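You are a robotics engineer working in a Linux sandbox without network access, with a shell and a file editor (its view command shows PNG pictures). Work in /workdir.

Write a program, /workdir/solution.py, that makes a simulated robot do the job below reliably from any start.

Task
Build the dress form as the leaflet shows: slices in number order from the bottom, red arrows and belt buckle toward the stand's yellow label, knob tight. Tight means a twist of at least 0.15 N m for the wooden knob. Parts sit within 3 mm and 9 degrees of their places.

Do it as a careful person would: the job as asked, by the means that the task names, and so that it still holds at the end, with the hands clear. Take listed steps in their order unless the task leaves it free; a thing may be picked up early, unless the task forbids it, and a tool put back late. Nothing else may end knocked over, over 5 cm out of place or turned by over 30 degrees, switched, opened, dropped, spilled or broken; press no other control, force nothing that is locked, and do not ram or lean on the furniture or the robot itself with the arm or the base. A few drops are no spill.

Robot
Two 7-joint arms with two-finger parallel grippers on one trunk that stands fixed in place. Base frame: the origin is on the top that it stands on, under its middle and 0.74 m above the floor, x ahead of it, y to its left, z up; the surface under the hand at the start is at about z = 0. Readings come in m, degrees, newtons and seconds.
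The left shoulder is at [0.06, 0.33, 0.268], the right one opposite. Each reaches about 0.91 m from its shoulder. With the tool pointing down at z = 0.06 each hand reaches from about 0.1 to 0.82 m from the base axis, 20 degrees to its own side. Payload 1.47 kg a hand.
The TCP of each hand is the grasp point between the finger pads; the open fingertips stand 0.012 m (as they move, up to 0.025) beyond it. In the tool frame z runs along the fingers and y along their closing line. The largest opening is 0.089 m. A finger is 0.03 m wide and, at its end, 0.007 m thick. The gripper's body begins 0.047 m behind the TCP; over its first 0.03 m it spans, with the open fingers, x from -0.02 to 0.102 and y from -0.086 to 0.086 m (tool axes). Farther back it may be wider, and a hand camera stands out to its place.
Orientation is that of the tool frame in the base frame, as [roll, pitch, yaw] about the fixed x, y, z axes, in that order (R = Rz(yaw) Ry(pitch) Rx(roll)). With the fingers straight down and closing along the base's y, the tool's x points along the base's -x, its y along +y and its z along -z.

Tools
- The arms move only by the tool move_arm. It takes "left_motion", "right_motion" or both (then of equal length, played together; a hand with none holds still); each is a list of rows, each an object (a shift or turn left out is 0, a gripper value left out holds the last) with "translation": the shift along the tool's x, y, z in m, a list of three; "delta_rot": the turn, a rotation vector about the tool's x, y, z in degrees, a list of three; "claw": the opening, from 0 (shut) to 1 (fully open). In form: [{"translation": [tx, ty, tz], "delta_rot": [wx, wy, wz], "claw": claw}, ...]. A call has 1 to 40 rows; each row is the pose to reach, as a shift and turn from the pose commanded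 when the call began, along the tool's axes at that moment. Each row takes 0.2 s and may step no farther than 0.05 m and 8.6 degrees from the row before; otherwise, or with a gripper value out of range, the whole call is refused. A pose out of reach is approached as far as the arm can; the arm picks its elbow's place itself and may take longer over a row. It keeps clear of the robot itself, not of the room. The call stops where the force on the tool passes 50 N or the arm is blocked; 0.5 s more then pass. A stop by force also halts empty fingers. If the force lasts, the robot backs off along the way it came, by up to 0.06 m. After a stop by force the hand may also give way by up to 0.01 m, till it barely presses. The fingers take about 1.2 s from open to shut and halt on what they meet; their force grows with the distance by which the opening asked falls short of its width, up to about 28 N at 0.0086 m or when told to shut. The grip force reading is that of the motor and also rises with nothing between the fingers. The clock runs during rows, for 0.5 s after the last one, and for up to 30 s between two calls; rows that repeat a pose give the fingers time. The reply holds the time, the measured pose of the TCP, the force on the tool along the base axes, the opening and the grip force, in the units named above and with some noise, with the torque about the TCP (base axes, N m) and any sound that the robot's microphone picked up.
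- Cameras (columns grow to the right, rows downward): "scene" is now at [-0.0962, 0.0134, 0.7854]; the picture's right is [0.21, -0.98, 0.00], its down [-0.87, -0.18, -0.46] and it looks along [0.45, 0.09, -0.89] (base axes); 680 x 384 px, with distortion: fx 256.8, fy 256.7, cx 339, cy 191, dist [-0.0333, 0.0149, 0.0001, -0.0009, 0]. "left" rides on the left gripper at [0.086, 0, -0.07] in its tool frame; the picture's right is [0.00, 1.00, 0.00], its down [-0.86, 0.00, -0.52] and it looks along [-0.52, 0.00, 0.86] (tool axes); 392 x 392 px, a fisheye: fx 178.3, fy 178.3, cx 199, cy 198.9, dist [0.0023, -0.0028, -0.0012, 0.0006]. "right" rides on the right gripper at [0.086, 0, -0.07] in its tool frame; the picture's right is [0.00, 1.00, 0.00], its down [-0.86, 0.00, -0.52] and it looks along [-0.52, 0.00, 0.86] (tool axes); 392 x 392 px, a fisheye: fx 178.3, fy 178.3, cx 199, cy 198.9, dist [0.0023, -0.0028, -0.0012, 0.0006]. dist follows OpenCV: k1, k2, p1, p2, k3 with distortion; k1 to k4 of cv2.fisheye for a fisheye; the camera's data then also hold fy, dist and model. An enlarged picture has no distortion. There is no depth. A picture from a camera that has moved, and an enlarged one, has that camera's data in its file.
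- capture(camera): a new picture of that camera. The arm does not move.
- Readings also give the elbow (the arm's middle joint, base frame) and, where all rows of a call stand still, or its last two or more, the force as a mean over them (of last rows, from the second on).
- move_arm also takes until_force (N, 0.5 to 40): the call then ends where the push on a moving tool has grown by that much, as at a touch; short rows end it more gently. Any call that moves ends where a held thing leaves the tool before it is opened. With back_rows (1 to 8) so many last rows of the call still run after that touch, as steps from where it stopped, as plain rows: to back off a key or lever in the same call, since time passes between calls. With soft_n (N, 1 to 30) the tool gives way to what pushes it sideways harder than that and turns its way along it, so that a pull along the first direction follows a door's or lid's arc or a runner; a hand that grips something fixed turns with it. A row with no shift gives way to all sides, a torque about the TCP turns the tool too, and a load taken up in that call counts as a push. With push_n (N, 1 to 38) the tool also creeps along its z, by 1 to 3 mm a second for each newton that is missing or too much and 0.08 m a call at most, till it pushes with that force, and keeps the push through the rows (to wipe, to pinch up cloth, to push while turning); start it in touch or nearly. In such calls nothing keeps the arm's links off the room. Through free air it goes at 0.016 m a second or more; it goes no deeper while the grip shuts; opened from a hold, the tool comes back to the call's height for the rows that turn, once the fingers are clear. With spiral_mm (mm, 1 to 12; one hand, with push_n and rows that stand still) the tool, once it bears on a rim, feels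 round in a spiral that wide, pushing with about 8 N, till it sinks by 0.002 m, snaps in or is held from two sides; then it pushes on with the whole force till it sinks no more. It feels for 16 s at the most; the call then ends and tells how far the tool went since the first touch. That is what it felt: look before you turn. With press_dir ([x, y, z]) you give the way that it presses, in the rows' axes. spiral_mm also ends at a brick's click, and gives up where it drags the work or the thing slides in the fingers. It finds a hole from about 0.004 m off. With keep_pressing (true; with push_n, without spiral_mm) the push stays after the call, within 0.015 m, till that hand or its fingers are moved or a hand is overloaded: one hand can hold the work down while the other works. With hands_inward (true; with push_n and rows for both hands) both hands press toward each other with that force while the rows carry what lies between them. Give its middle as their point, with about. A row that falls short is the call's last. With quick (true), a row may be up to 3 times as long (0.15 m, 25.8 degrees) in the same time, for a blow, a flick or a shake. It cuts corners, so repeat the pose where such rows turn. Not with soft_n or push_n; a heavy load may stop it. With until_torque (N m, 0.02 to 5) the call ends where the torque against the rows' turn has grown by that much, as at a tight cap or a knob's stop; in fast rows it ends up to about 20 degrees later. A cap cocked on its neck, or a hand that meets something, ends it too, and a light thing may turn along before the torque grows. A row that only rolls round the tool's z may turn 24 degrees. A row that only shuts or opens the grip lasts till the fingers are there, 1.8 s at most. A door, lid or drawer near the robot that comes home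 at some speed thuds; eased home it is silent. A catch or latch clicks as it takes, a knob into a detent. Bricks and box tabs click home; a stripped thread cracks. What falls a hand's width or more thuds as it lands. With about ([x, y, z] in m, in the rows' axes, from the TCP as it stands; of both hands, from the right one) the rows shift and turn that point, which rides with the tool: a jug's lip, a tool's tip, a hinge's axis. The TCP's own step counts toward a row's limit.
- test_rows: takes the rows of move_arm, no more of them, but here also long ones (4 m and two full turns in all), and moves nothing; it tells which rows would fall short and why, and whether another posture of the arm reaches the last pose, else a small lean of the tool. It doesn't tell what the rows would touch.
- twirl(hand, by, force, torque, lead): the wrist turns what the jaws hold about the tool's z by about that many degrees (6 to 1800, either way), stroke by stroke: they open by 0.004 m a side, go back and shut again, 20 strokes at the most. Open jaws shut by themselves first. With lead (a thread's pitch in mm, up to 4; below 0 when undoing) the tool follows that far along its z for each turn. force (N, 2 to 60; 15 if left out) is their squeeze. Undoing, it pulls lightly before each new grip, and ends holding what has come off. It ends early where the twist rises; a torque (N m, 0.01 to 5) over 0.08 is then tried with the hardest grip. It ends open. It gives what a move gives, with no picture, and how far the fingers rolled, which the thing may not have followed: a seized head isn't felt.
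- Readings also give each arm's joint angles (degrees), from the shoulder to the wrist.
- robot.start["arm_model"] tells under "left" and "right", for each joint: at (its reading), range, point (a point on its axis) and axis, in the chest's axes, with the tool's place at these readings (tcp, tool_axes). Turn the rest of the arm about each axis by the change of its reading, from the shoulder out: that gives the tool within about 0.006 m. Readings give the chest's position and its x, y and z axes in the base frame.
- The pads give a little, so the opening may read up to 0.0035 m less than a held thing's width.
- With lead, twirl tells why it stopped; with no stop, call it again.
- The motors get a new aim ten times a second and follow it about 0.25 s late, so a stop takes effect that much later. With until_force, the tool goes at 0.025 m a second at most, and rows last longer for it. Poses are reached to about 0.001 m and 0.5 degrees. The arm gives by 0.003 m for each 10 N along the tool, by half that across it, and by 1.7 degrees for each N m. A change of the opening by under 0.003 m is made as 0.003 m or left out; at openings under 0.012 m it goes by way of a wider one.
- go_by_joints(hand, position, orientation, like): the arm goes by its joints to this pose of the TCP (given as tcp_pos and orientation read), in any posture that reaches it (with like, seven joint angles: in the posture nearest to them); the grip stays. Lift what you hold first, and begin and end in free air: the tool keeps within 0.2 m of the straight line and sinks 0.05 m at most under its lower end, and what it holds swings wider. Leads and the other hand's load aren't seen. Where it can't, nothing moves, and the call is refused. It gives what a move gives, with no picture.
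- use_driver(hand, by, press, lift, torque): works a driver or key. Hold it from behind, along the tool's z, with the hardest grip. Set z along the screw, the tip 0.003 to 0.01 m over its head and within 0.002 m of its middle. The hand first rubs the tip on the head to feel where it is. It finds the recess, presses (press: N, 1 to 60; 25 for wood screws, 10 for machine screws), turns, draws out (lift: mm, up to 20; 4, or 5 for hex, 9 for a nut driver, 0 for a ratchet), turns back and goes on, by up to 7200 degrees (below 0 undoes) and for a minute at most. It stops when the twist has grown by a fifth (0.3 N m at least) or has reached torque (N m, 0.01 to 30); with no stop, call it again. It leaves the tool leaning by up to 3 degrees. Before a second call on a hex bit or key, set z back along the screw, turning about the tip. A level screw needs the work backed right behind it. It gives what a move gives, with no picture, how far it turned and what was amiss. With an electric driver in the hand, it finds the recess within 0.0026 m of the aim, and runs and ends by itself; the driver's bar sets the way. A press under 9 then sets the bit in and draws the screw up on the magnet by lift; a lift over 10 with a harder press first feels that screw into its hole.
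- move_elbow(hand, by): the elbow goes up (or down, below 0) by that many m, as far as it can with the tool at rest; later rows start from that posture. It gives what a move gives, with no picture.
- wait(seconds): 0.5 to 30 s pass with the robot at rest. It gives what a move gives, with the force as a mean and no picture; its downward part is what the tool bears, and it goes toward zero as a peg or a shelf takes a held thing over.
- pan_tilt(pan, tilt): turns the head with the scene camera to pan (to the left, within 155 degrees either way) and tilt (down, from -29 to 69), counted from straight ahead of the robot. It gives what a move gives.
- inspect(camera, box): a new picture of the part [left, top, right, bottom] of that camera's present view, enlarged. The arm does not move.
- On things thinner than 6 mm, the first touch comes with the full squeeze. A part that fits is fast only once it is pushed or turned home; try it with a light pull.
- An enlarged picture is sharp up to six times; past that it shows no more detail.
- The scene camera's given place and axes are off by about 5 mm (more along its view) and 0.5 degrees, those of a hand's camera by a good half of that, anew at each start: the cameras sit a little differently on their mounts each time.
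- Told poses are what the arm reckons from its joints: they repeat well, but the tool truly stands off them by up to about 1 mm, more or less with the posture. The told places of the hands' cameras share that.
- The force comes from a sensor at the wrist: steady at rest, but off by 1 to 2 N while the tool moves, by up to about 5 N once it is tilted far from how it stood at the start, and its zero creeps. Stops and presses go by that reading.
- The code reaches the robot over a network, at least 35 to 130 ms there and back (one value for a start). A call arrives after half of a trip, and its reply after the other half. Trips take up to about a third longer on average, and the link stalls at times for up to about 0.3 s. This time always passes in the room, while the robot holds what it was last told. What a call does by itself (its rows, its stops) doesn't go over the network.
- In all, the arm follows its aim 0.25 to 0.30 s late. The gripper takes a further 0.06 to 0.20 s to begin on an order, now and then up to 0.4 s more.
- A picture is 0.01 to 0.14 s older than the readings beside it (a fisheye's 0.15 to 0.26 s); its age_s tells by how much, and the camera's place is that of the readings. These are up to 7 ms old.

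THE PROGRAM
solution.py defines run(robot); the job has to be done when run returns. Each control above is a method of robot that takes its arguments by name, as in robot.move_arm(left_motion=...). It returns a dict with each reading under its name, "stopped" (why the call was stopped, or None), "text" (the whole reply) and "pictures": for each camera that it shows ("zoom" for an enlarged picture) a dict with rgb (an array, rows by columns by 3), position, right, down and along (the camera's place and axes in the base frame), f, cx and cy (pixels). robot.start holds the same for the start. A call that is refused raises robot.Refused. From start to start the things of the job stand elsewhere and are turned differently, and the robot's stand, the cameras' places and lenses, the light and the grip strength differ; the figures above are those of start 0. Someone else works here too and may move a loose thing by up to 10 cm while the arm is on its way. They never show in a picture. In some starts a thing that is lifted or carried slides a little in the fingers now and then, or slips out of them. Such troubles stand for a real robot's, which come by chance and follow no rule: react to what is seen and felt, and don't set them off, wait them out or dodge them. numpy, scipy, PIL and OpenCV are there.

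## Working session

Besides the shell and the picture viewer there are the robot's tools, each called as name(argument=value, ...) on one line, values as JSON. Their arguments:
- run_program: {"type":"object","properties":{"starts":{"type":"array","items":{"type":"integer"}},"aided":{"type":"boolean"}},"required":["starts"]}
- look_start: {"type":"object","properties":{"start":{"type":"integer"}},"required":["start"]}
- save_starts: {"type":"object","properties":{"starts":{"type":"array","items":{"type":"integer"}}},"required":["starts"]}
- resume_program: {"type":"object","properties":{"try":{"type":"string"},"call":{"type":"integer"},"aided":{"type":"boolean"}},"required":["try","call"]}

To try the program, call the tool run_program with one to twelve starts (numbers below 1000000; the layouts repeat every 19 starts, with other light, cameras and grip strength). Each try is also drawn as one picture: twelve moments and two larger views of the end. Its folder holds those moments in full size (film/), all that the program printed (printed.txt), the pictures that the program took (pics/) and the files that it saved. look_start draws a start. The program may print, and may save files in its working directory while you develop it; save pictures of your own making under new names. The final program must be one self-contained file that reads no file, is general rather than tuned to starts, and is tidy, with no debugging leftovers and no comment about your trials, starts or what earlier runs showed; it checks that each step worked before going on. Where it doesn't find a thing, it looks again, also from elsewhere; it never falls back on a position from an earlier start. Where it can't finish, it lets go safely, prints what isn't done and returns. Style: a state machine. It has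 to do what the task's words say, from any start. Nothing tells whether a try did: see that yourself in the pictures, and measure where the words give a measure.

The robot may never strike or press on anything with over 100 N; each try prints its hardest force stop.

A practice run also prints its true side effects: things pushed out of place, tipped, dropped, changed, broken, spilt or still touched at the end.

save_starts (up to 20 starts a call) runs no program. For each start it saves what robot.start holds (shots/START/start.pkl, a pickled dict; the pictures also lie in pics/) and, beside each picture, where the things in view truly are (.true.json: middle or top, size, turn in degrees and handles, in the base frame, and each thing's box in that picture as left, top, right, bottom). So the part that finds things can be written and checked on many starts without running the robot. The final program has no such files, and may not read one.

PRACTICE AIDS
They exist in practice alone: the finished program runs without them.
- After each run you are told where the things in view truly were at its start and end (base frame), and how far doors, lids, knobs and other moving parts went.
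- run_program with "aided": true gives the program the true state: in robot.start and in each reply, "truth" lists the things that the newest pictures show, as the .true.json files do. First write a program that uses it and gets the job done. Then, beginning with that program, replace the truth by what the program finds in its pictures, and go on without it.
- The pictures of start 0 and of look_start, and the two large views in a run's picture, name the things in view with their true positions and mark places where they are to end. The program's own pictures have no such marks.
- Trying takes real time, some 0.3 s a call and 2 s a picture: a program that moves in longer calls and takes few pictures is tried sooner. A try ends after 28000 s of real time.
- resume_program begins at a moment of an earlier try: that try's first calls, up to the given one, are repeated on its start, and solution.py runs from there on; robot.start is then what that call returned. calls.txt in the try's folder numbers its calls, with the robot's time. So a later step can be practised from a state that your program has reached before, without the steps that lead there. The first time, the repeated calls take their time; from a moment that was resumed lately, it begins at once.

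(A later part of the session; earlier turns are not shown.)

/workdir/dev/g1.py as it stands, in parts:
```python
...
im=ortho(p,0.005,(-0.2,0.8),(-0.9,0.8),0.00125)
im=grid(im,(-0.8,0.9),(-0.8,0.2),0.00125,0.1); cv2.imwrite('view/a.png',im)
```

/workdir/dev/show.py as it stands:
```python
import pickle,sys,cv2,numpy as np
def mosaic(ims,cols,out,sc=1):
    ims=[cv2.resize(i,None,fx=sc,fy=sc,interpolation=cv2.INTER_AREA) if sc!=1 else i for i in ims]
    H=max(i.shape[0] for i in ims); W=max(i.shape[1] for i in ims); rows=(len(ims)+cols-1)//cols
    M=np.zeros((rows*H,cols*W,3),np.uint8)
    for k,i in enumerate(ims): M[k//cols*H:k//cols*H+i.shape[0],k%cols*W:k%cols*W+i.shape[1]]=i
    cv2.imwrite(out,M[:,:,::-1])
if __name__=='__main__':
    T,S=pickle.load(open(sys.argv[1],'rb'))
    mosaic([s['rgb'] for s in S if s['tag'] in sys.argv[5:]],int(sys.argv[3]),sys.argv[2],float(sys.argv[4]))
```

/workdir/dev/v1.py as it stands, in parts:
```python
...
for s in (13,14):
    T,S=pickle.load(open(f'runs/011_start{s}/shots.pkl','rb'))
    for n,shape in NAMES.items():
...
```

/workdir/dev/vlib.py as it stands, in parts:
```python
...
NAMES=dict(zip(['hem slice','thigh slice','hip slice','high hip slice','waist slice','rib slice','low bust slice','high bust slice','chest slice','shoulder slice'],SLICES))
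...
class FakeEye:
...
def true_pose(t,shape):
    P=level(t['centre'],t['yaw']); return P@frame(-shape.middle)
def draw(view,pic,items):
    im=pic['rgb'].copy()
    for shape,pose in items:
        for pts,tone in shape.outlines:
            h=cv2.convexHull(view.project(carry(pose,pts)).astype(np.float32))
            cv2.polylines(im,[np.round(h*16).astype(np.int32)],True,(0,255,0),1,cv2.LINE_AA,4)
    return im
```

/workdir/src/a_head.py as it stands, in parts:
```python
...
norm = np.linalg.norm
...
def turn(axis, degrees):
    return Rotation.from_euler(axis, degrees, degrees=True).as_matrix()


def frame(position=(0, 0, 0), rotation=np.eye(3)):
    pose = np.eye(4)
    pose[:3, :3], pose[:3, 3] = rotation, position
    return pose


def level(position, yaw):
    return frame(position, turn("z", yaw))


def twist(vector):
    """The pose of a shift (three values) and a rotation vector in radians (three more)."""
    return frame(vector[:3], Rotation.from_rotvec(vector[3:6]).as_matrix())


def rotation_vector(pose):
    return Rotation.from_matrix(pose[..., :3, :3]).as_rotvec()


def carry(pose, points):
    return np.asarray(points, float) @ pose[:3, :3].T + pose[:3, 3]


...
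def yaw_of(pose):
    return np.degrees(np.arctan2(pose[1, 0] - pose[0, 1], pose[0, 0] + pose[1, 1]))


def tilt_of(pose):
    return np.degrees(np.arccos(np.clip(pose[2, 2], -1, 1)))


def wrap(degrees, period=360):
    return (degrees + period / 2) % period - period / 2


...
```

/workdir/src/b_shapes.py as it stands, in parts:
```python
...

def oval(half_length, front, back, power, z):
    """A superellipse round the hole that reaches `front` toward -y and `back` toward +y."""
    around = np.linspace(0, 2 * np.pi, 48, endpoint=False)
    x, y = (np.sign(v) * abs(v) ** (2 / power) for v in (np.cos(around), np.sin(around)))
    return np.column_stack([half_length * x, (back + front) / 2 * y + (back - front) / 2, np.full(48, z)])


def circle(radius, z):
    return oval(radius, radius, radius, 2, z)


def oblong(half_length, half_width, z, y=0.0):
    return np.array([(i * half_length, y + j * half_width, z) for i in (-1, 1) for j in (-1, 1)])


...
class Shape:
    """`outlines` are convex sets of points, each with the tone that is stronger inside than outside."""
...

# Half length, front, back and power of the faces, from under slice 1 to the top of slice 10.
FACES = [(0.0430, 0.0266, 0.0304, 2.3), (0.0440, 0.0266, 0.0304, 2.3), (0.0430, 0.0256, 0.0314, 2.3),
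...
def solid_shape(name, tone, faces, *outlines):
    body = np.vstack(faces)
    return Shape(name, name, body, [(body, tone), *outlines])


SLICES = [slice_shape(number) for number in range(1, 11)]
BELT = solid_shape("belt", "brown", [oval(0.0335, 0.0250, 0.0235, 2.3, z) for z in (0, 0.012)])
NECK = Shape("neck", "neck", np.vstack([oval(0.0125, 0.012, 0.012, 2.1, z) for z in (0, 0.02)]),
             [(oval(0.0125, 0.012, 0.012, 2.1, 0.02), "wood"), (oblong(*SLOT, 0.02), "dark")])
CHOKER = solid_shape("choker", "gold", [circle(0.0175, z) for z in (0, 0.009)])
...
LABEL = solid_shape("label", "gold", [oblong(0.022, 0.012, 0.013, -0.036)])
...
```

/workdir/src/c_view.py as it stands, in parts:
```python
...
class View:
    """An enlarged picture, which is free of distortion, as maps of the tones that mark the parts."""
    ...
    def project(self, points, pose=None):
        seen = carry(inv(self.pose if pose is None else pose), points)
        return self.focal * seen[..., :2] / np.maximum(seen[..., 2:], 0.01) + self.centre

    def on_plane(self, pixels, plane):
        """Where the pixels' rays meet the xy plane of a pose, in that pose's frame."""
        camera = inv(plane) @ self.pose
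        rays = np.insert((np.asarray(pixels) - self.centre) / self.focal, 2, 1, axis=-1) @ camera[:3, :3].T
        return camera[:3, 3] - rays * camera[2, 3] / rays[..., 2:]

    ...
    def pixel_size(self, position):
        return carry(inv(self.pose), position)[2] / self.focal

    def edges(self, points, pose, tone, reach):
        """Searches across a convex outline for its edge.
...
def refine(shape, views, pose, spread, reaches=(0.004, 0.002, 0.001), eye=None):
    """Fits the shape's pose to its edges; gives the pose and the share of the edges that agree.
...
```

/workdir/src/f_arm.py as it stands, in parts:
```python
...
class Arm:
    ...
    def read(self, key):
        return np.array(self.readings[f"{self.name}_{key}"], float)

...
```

```bash
cd /workdir && cat > dev/v2.py <<'E'
from vlib import *
import vlib
from scipy.optimize import least_squares
data=[]; eyes={}
for s in (13,14):
    T,S=pickle.load(open(f'runs/011_start{s}/shots.pkl','rb'))
    for h in('left','right'): eyes[s,h]=FakeEye(s,h)
    for n,shape in NAMES.items():
        pics=[p for p in S if p['tag']==n]
        if not pics: continue
        eye=eyes[s,pics[0]['cam']]
        data.append(dict(s=s,n=n,shape=shape,pics=pics,eye=eye,views=[View(p,eye) for p in pics],pose=true_pose(T[n],shape),t=T[n]))
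def mk(k,f,slot): 
    return Shape('x','slice',SLICES[k-1].body,[(oval(*f,SLICE_HEIGHT),'wood'),(oblong(*slot,SLICE_HEIGHT),'dark')],k)
faces={k:np.array(FACES[k]) for k in range(1,11)}; slot=np.array(SLOT)
sl=[d for d in data if d['shape'].kind=='slice']
for it in range(4):
    for key,eye in eyes.items():
        cs=[]
        for d in sl:
            if d['eye'] is eye and len(d['views'])>=3:
                eye.correction=np.eye(4); k=d['shape'].number
                refine(mk(k,faces[k],slot),d['views'],d['pose'],(0.01,0.01,0.002,0.15,0.15,0.3),(0.008,0.006,0.004,0.002,0.001),eye)
                cs.append(np.r_[eye.correction[:3,3],rotation_vector(eye.correction)])
        eye.correction=twist(np.mean(cs,0))
        if it==3: print(key,(np.mean(cs,0)*1000).round(1),(np.std(cs,0)*1000).round(2))
    pts={k:[] for k in faces}; sp={k:[] for k in faces}
    for d in sl:
        k=d['shape'].number; sh=mk(k,faces[k],slot)
        d['pose'],q=refine(sh,d['views'],d['pose'],LYING_LOOSE)
        top=d['pose']@frame((0,0,SLICE_HEIGHT))
        for v in d['views']:
            a=[]
            for o,tone in sh.outlines:
                _,_,f,fall=v.edges(o,d['pose'],tone,0.0015); a.append(v.on_plane(f[fall>0.3*np.percentile(fall,75)],top)[:,:2])
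            pts[k].append(a[0]); sp[k].append(a[1])
    sls=[]
    for k in faces:
        if not pts[k]: continue
        P=np.vstack(pts[k]); Q=np.vstack(sp[k])
        def rs(p): return np.maximum(abs(Q[:,0]-p[0])-p[2],abs(Q[:,1]-p[1])-p[3])*1000
        r=least_squares(rs,[0,0,*slot],loss='cauchy',f_scale=0.15,x_scale=1e-3); c=r.x[:2]; sls.append(r.x[2:])
        def ro(p):
            x=P[:,0]-c[0]; y=P[:,1]-c[1]-(p[2]-p[1])/2; b=(p[1]+p[2])/2
            rr=(abs(x/p[0])**p[3]+abs(y/b)**p[3])**(1/p[3]); return (1-1/rr)*np.hypot(x,y)*1000
        r2=least_squares(ro,faces[k],loss='cauchy',f_scale=0.3,x_scale=[1e-3,1e-3,1e-3,0.1]); faces[k]=r2.x
        if it==3:
            ang=np.degrees(np.arctan2(P[:,1],P[:,0]))%360; e=ro(r2.x)
            print(k,(r2.x*[1000,1000,1000,1]).round(2),'slot',(r.x*1000).round(2),'rms',np.sqrt(np.mean(e**2)).round(2),[round(float(np.median(e[(ang//30)==j])),1) for j in range(12)])
    slot=np.median(sls,0)
print(slot)
for d in sl: print(d['s'],d['n'],(1000*(carry(d['pose'],d['shape'].middle)-d['t']['centre'])).round(1),round(tilt_of(d['pose']),1))
pickle.dump({k:e.correction for k,e in eyes.items()},open('dev/corr.pkl','wb'))
pickle.dump({(d['s'],d['n']):d['pose'] for d in sl},open('dev/poses.pkl','wb'))
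# rectified tops
ims=[]
g=np.stack(np.meshgrid(np.arange(-48,48,0.25),np.arange(36,-36,-0.25)),-1)/1000
for k in range(1,11):
    d=[d for d in sl if d['shape'].number==k][-1]; acc=[]
    for v,p in zip(d['views'],d['pics']):
        px=v.project(carry(d['pose'],np.insert(g,2,SLICE_HEIGHT,-1))).astype(np.float32)
        acc.append(cv2.remap(p['rgb'],px[...,0],px[...,1],cv2.INTER_LINEAR))
    im=np.mean(acc,0).astype(np.uint8)
    for x in range(-40,41,10): cv2.line(im,((x+48)*4,0),((x+48)*4,287),(0,255,0),1) if x in(0,) else cv2.line(im,((x+48)*4,140),((x+48)*4,148),(0,255,0),1)
    for y in range(-30,31,10): cv2.line(im,(188,(36-y)*4),(196,(36-y)*4),(0,255,0),1)
    ims.append(im)
mosaic(ims,5,'view/a.png')
E
python dev/v2.py
```

```text
(13, 'left') [-5.8 -0.9 -4.6  2.1 -3.8  0.4] [0.14 0.47 0.54 0.59 0.39 0.58]
(13, 'right') [ 3.4  1.6  2.9  0.4  1.7 -0.2] [0.1  0.32 0.4  1.03 0.52 0.65]
(14, 'left') [-0.1  2.2 -5.  -2.5 -0.2 -0.4] [0.14 0.26 0.29 0.68 0.63 0.55]
(14, 'right') [-0.8 -1.8  0.6  0.8 -1.5 -0.8] [0.15 0.28 0.34 0.84 0.65 0.27]
1 [43.8  26.32 30.32  2.3 ] slot [-0.   -0.    7.27  3.74] rms 0.22 [-0.0, 0.1, 0.0, 0.0, -0.0, -0.0, -0.0, -0.0, -0.0, 0.0, 0.0, -0.0]
2 [42.8  25.32 31.27  2.29] slot [ 0.04 -0.    7.17  3.7 ] rms 0.28 [-0.1, -0.0, 0.0, 0.0, 0.0, 0.0, 0.1, 0.0, -0.1, 0.0, -0.1, -0.0]
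3 [38.81 23.75 27.79  2.29] slot [-0.   -0.    7.25  3.72] rms 0.25 [0.0, -0.0, 0.0, -0.0, 0.0, -0.0, 0.0, -0.0, -0.0, -0.0, 0.0, 0.0]
4 [32.7  23.24 23.21  2.32] slot [-0.04  0.01  7.19  3.7 ] rms 0.22 [0.1, 0.0, 0.0, -0.0, -0.0, -0.1, 0.0, -0.0, -0.0, -0.0, 0.0, 0.1]
5 [28.5  19.56 19.59  2.3 ] slot [-0.03 -0.    7.29  3.8 ] rms 0.17 [0.0, -0.0, -0.0, -0.0, -0.0, -0.1, -0.0, 0.0, 0.0, 0.0, 0.0, 0.0]
6 [34.14 25.11 23.26  2.3 ] slot [-0.    0.01  7.15  3.69] rms 0.39 [0.1, 0.0, -0.0, 0.0, 0.0, -0.0, -0.1, -0.0, 0.2, -0.1, -0.0, 0.0]
7 [38.32 32.83 24.79  2.3 ] slot [-0.03 -0.    7.3   3.8 ] rms 0.23 [-0.0, 0.0, -0.0, -0.0, 0.0, -0.1, -0.1, -0.0, -0.0, -0.0, 0.0, 0.1]
8 [40.76 27.81 23.76  2.29] slot [-0.01  0.01  7.18  3.73] rms 0.22 [0.1, 0.0, -0.0, -0.0, -0.0, -0.1, -0.0, -0.0, -0.0, 0.0, 0.0, 0.0]
9 [44.77 20.25 20.23  2.31] slot [ 0.   -0.01  7.24  3.76] rms 0.22 [-0.0, 0.0, 0.0, -0.0, 0.1, 0.0, 0.0, -0.0, -0.1, 0.0, -0.0, 0.0]
10 [23.74 17.35 17.36  2.26] slot [0.01 0.01 7.18 3.67] rms 0.2 [-0.0, 0.0, -0.0, -0.0, 0.0, 0.0, 0.0, -0.0, 0.1, 0.0, -0.1, 0.0]
[0.00721628 0.00372514]
13 hem slice [-0.5  1.   0. ] 0.4
13 thigh slice [ 0.3 -0.8  0.1] 0.1
13 hip slice [-0.5  0.9  0.1] 0.4
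13 high hip slice [-0.8  1.   0.2] 0.4
13 waist slice [ 0.5  0.9 -0. ] 0.3
13 low bust slice [-0.1  0.7  0.2] 0.2
13 high bust slice [ 0.5 -0.7  0. ] 9.8
13 chest slice [0.1 0.2 0.4] 0.4
13 shoulder slice [-1.1 -0.5 -0.2] 0.4
14 hem slice [ 0.1  1.6 -0.1] 0.2
14 thigh slice [ 0.4 -0.4 -0.4] 0.1
14 hip slice [ 0.4  1.5 -0.3] 0.2
14 high hip slice [-0.1 -0.4  0.1] 0.1
14 waist slice [1.  0.3 0. ] 0.3
14 rib slice [-0.3 -0.9  0.3] 0.1
14 low bust slice [ 0.4  1.  -0.6] 0.3
14 high bust slice [-0.3 -0.6 -0.1] 0.2
14 chest slice [ 0.3  0.7 -0.3] 0.3
14 shoulder slice [-0.7 -0.2 -0.1] 0.2
```

View /workdir/view/a.png

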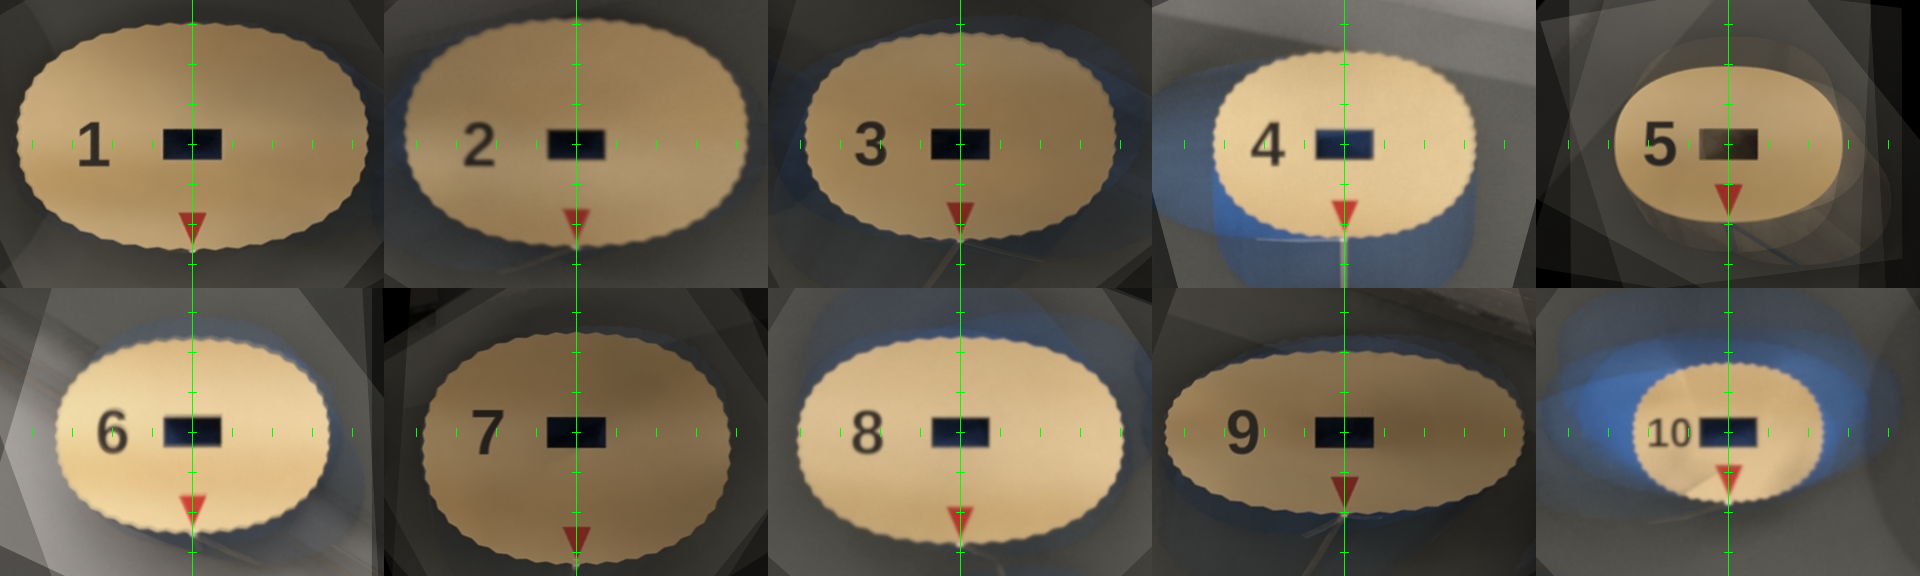

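```bash
cd /workdir && python - <<'E'
import re
s=open('src/b_shapes.py').read()
a=s.index('# Half length'); b=s.index('SLOT =')
s=s[:a]+'''# Half length, front and back of the faces, from under slice 1 to the top of slice 10.
FACES = [(0.0430, 0.0260, 0.0290), (0.0438, 0.0263, 0.0303), (0.0428, 0.0253, 0.0313), (0.0388, 0.0238, 0.0278),
         (0.0328, 0.0233, 0.0233), (0.0285, 0.0195, 0.0195), (0.0343, 0.0253, 0.0233), (0.0383, 0.0328, 0.0248),
         (0.0408, 0.0278, 0.0238), (0.0448, 0.0203, 0.0203), (0.0238, 0.0173, 0.0173)]
'''+s[b:]
s=s.replace('def oval(half_length, front, back, power, z):','def oval(half_length, front, back, z, power=2.3):')
s=s.replace('oval(radius, radius, radius, 2, z)','oval(radius, radius, radius, z, 2)').replace('0.0235, 2.3, z)','0.0235, z)').replace('0.012, 2.1, z)','0.012, z)').replace('0.012, 2.1, 0.02)','0.012, 0.02)')
open('src/b_shapes.py','w').write(s)
E
cat > dev/v3.py <<'E'
from vlib import *
C=pickle.load(open('dev/corr.pkl','rb'))
ims=[]
for n in ['miniature belt','miniature choker','neck block','wooden knob','foot']:
  for s in (13,14):
    T,S=pickle.load(open(f'runs/011_start{s}/shots.pkl','rb'))
    shape=NAMES.get(n,LABEL)
    pics=[p for p in S if p['tag']==n]
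    views=[]
    for p in pics:
        e=FakeEye(s,p['cam']); e.correction=C[s,p['cam']]; views.append(View(p,e))
    if n=='foot': t=T['dress form stand']; P0=level((*t['centre'][:2],0.006),-90)
    else: t=T[n]; P0=true_pose(t,shape)
    cands=[P0]
    if n=='wooden knob' and s==13: cands=[level(t['centre'],y)@frame(rotation=turn('x',90))@frame(-shape.middle) for y in range(0,360,45)]
    if n=='neck block': cands=[P0@level((0,0,0),y) for y in (0,90)]
    P,q=max((refine(shape,views,c,LYING_LOOSE,(0.006,0.004,0.002,0.001)) for c in cands),key=lambda r:r[1])
    print(s,n,len(views),round(q,2),(1000*(carry(P,shape.middle)-t['centre'])).round(1),'yaw',round(wrap(yaw_of(P)-t['yaw']),1),'tilt',round(tilt_of(P),1),t.get('tilt'))
    ims+=[draw(v,p,[(shape,P)]) for v,p in zip(views,pics)]
mosaic(ims,7,'view/a.png',0.72)
S=pickle.load(open('runs/008_start14/shots.pkl','rb'))
print(type(S),[ (type(x), len(x)) for x in S][:6])
E
python dev/v3.py; ls runs/008_start14/pics
```

```text
13 miniature belt 1 0.99 [-0.6  0.5  0.9] yaw 0.5 tilt 4.1 8
14 miniature belt 4 0.7 [ 0.7  0.2 -0.6] yaw -0.2 tilt 0.5 0
13 miniature choker 4 0.92 [-0.1  0.5 -0.1] yaw -1.8 tilt 0.4 0
14 miniature choker 4 0.86 [-0.2  0.9 -0.8] yaw 6.8 tilt 0.7 0
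13 neck block 2 1.0 [-0.4 -0.5  0.2] yaw -0.4 tilt 0.3 0
14 neck block 4 0.97 [-0.6  0.3 -0.1] yaw -0.3 tilt 0.2 0
13 wooden knob 4 0.52 [-0.7  0.6 -0.2] yaw -1.2 tilt 84.4 85
14 wooden knob 1 0.76 [-1.2 -0.3 -2.6] yaw 1.4 tilt 1.5 0
13 foot 1 0.93 [ -42.4    4.9 -119. ] yaw -1.5 tilt 4.6 0
14 foot 2 0.75 [ -40.9    1.8 -117.5] yaw 0.3 tilt 3.2 0
<class 'list'> [(<class 'dict'>, 14), (<class 'dict'>, 14), (<class 'dict'>, 14), (<class 'dict'>, 14)]
000_left.json
000_left.png
000_right.json
000_right.png
000_scene.json
000_scene.png
009_zoom.json
009_zoom.png
015_zoom.json
015_zoom.png
016_zoom.json
016_zoom.png
033_scene.json
033_scene.png
036_zoom.json
036_zoom.png
041_scene.json
041_scene.png
```

View /workdir/view/a.png

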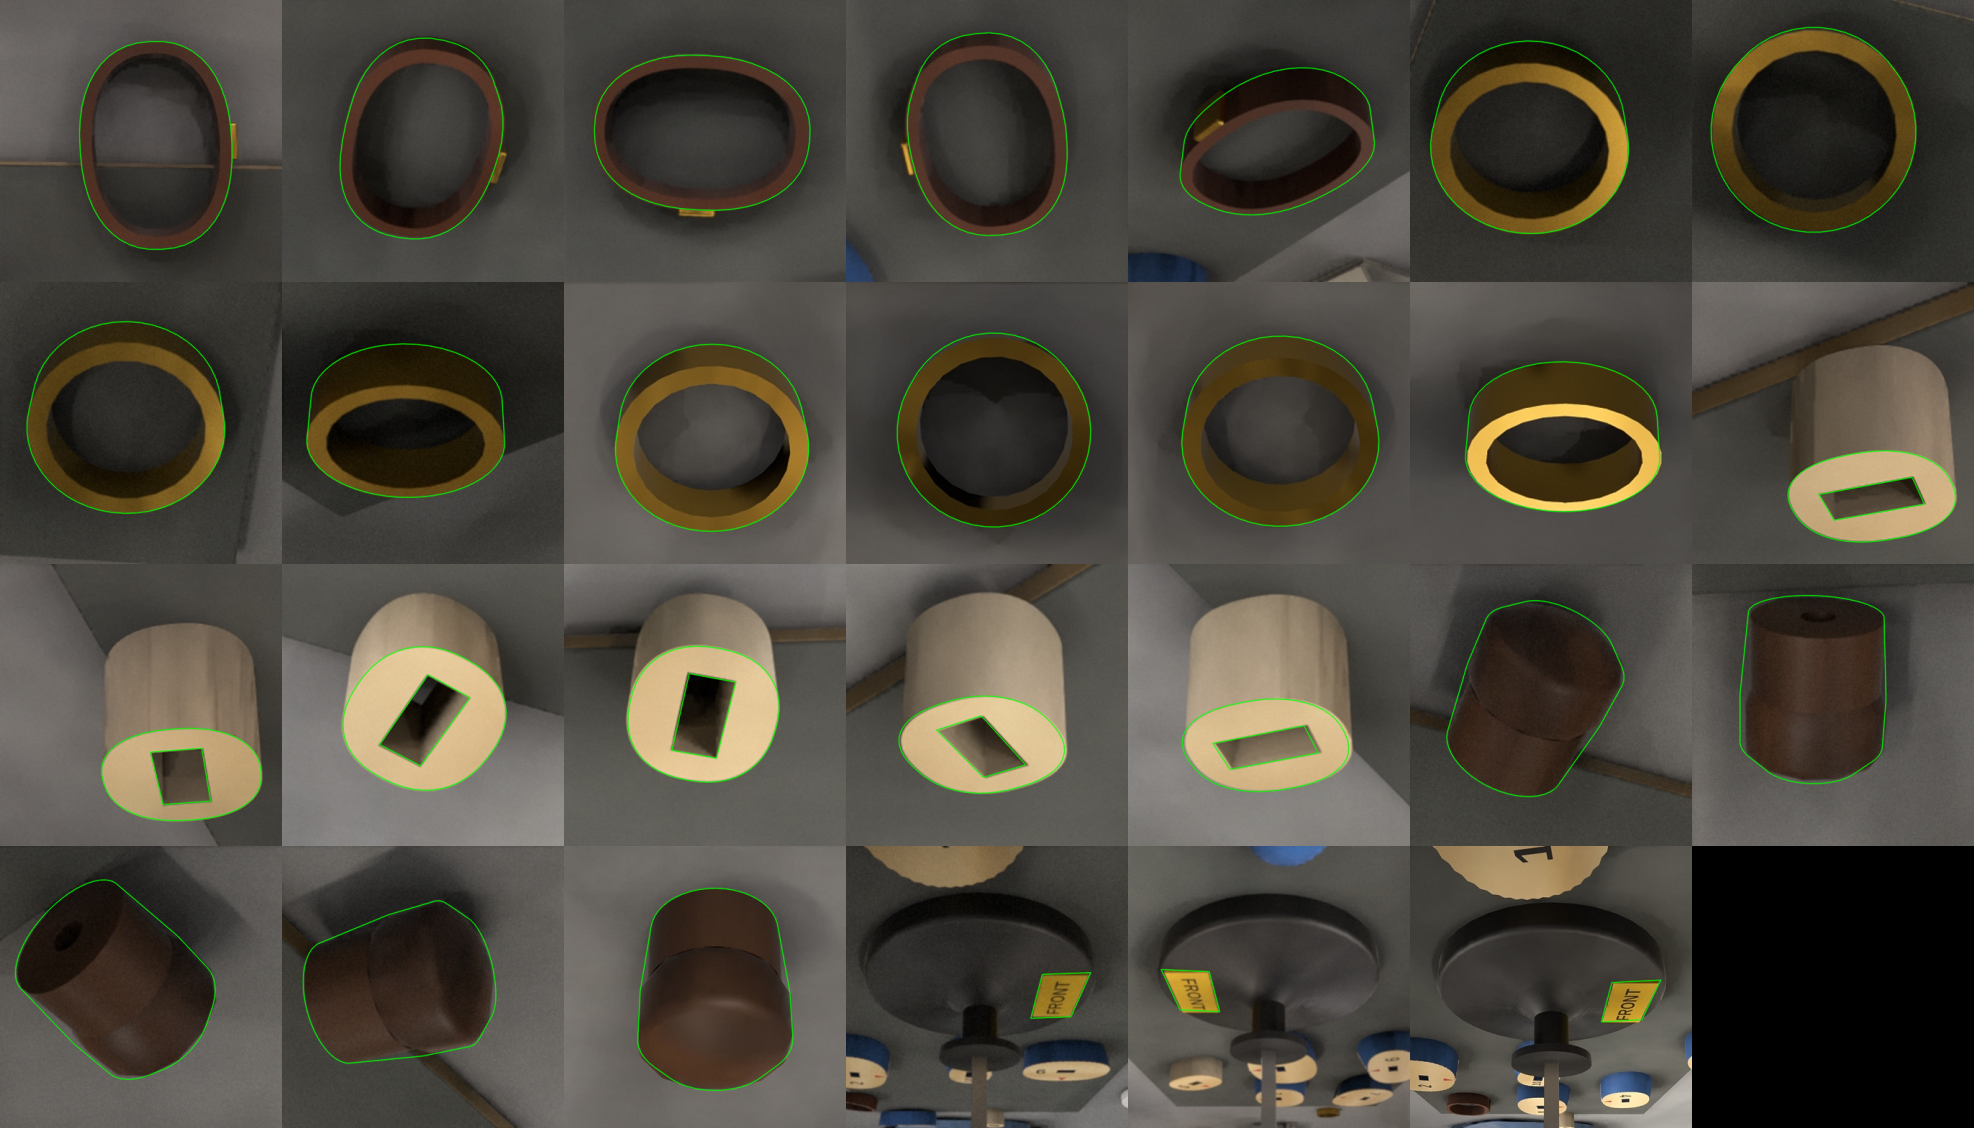

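```bash
cd /workdir && cat > dev/v4.py <<'E'
from vlib import *
C=pickle.load(open('dev/corr.pkl','rb'))
PO=pickle.load(open('dev/poses.pkl','rb'))
D={s:pickle.load(open(f'runs/011_start{s}/shots.pkl','rb')) for s in (13,14)}
def views_of(s,n):
    out=[]
    for p in D[s][1]:
        if p['tag']==n:
            e=FakeEye(s,p['cam']); e.correction=C[s,p['cam']]; v=View(p,e); v.pic=p
            r,g,b=cv2.split(cv2.GaussianBlur(p['rgb']/e.cast,(0,0),0.8).astype(np.float32))
            v.tones['cloth']=abs(np.log((r+10)/(b+10))); v.tones['light']=np.log(r+g+b+30); v.tones['black']=-v.tones['light']
            out.append(v)
    return out
def sd(px,poly):
    h=cv2.convexHull(poly.astype(np.float32))[:,0].astype(float); d=np.roll(h,-1,0)-h; n=d@np.array([[0,-1],[1,0]])/np.maximum(norm(d,axis=1),1e-9)[:,None]
    return ((px[:,None]-h)*n).sum(-1).max(1)
def dims(make,p0,sets,free=True,prior=2.0):
    p=np.array(p0,float); poses=[P for _,P in sets]
    for reach in (0.003,0.002,0.001,0.001):
        sh=make(p/1000); obs=[]
        for i,(vs,_) in enumerate(sets):
            for v in vs:
                for j,(o,tone) in enumerate(sh.outlines):
                    _,_,f,fall=v.edges(o,poses[i],tone,reach); obs.append((i,v,j,f[fall>max(0.04,0.3*np.percentile(fall,75))]))
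        def res(x):
            s=make(x[:len(p)]/1000); r=[(x[:len(p)]-p0)/prior*0.2,x[len(p):]*(0.1 if free else 100)]
            for i,v,j,f in obs:
                P=poses[i]@twist(x[len(p)+6*i:len(p)+6*i+6]*[1e-3,1e-3,1e-3,.02,.02,.02])
                r.append(sd(f,v.project(carry(P,s.outlines[j][0])))*v.pixel_size(P[:3,3])*1000)
            return np.concatenate(r)
        r=least_squares(res,np.r_[p,np.zeros(6*len(sets))],loss='cauchy',f_scale=0.3,diff_step=None,max_nfev=15,jac=lambda x:np.transpose([(res(x+0.05*u)-res(x-0.05*u))/0.1 for u in np.eye(len(x))]))
        p=r.x[:len(p)]; poses=[P@twist(r.x[len(p)+6*i:len(p)+6*i+6]*[1e-3,1e-3,1e-3,.02,.02,.02]) for i,P in enumerate(poses)]
    print(p.round(2),'mad',np.median(abs(r.fun)).round(2),[(P[:3,3]*1000).round(1).tolist()+[round(tilt_of(P),1)] for P in poses] if free else '')
    return make(p/1000),poses
def sets(n,ss=(13,14)): return [(views_of(s,n),refine(NAMES[n],views_of(s,n),true_pose(D[s][0][n],NAMES[n]),LYING_LOOSE)[0]) for s in ss]
if __name__=='__main__':
    print('belt'); dims(lambda p:solid_shape('b','brown',[oval(p[0],p[1],p[1],z,p[3]*1000) for z in(0,p[2])]),[33.5,24.5,12,2.3],sets('miniature belt',(14,)))
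    print('choker'); dims(lambda p:solid_shape('b','gold',[circle(p[0],z) for z in(0,p[1])]),[17.5,9],sets('miniature choker'))
    print('neck'); dims(lambda p:Shape('n','n',NECK.body,[(oval(p[0],p[1],p[1],0.02,p[2]*1000),'wood'),(oblong(p[3],p[4],0.02),'dark')]),[12.5,12,2.3,7.25,3.75],sets('neck block'))
    t=D[13][0]['wooden knob']; vs=views_of(13,'wooden knob')
    P=max((refine(KNOB,vs,level(t['centre'],y)@frame(rotation=turn('x',90))@frame(-KNOB.middle),LYING_LOOSE,(0.006,0.004,0.002,0.001)) for y in range(0,360,45)),key=lambda r:r[1])[0]
    print('knob'); sh,ps=dims(lambda p:solid_shape('k','brown',[circle(p[0],0),circle(p[1],p[2]),circle(p[3],p[4]),circle(p[5],p[6]),circle(0.004,p[7])]),[12.5,14,18,13.5,26,10,30,31],[(vs,P)]+sets('wooden knob',(14,)))
    ims=[draw(v,v.pic,[(sh,ps[0])]) for v in vs]
    st=[]
    for s in (13,14):
        for v in views_of(s,'foot'):
            t=D[s][0]['dress form stand']; st.append(([v],level((t['centre'][0],t['centre'][1]+(0.0009 if v.eye.name=='right' else -0.0006),0.006),-90)))
    print('label'); sh,ps=dims(lambda p:solid_shape('l','gold',[oblong(p[0],p[1],p[2],p[3])]),[22,12,13,-39],st,free=False,prior=5)
    for k in range(1,11):
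        n=list(NAMES)[k-1]; ss=[(views_of(s,n),PO[s,n]) for s in (13,14) if (s,n) in PO]
        print(k,(np.array(FACES[k-1])*1000),end=' -> ')
        if k!=5:
            sh,ps=dims(lambda p:solid_shape('s','cloth',[oval(*FACES[k],0.018),oval(*p[:3],0),oval(*p[3:],0.009)]),np.r_[np.array(FACES[k-1])*1000,np.add(FACES[k],FACES[k-1])*500],ss,free=False,prior=5)
            if k in(1,6,9,10): ims+=[draw(v,v.pic,[(sh,ps[-1])]) for v in ss[-1][0]]
    ims+=[cv2.imread(f'runs/008_start14/pics/{f}_zoom.png')[...,::-1] for f in('009','015','036') if cv2.imread(f'runs/008_start14/pics/{f}_zoom.png').shape[1]==392]
    mosaic(ims,8,'view/a.png',0.63)
E
python dev/v4.py
```

```text
belt
[33.88 24.75 10.67  2.27] mad 0.16 [[432.6, 290.2, 6.2, np.float64(1.1)]]
choker
[17.35  9.52] mad 0.1 [[410.8, -242.4, 6.1, np.float64(0.9)], [425.8, -377.0, -0.5, np.float64(0.7)]]
neck
[12.53 12.1   2.3   7.29  3.84] mad 0.11 [[271.6, 409.5, 6.2, np.float64(0.0)], [314.5, 367.2, 5.8, np.float64(0.3)]]
knob
[11.88 12.89 18.46 11.6  28.07 13.36 26.22 32.12] mad 0.15 [[310.7, -282.0, 12.7, np.float64(84.6)], [100.2, -185.9, 0.9, np.float64(2.0)]]
label
[ 23.71  11.43  15.58 -40.53] mad 0.22 
1 [43. 26. 29.] -> [41.28 25.21 27.36 43.42 26.43 29.68] mad 0.37 
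2 [43.8 26.3 30.3] -> [43.72 26.25 30.5  44.08 26.36 31.72] mad 0.33 
3 [42.8 25.3 31.3] -> [42.78 25.23 31.34 41.48 25.06 30.54] mad 0.25 
4 [38.8 23.8 27.8] -> [38.68 23.76 27.61 36.41 23.09 26.04] mad 0.18 
5 [32.8 23.3 23.3] -> 6 [28.5 19.5 19.5] -> [31.78 22.45 22.73 31.4  22.4  21.4 ] mad 0.2 
7 [34.3 25.3 23.3] -> [34.56 25.03 23.53 36.58 29.88 24.9 ] mad 0.32 
8 [38.3 32.8 24.8] -> [38.06 32.63 24.74 40.26 30.68 25.02] mad 0.2 
9 [40.8 27.8 23.8] -> [40.68 27.72 24.   43.49 24.86 22.93] mad 0.23 
10 [44.8 20.3 20.3] -> [44.63 20.31 20.42 42.37 20.   20.17] mad 0.17 
```

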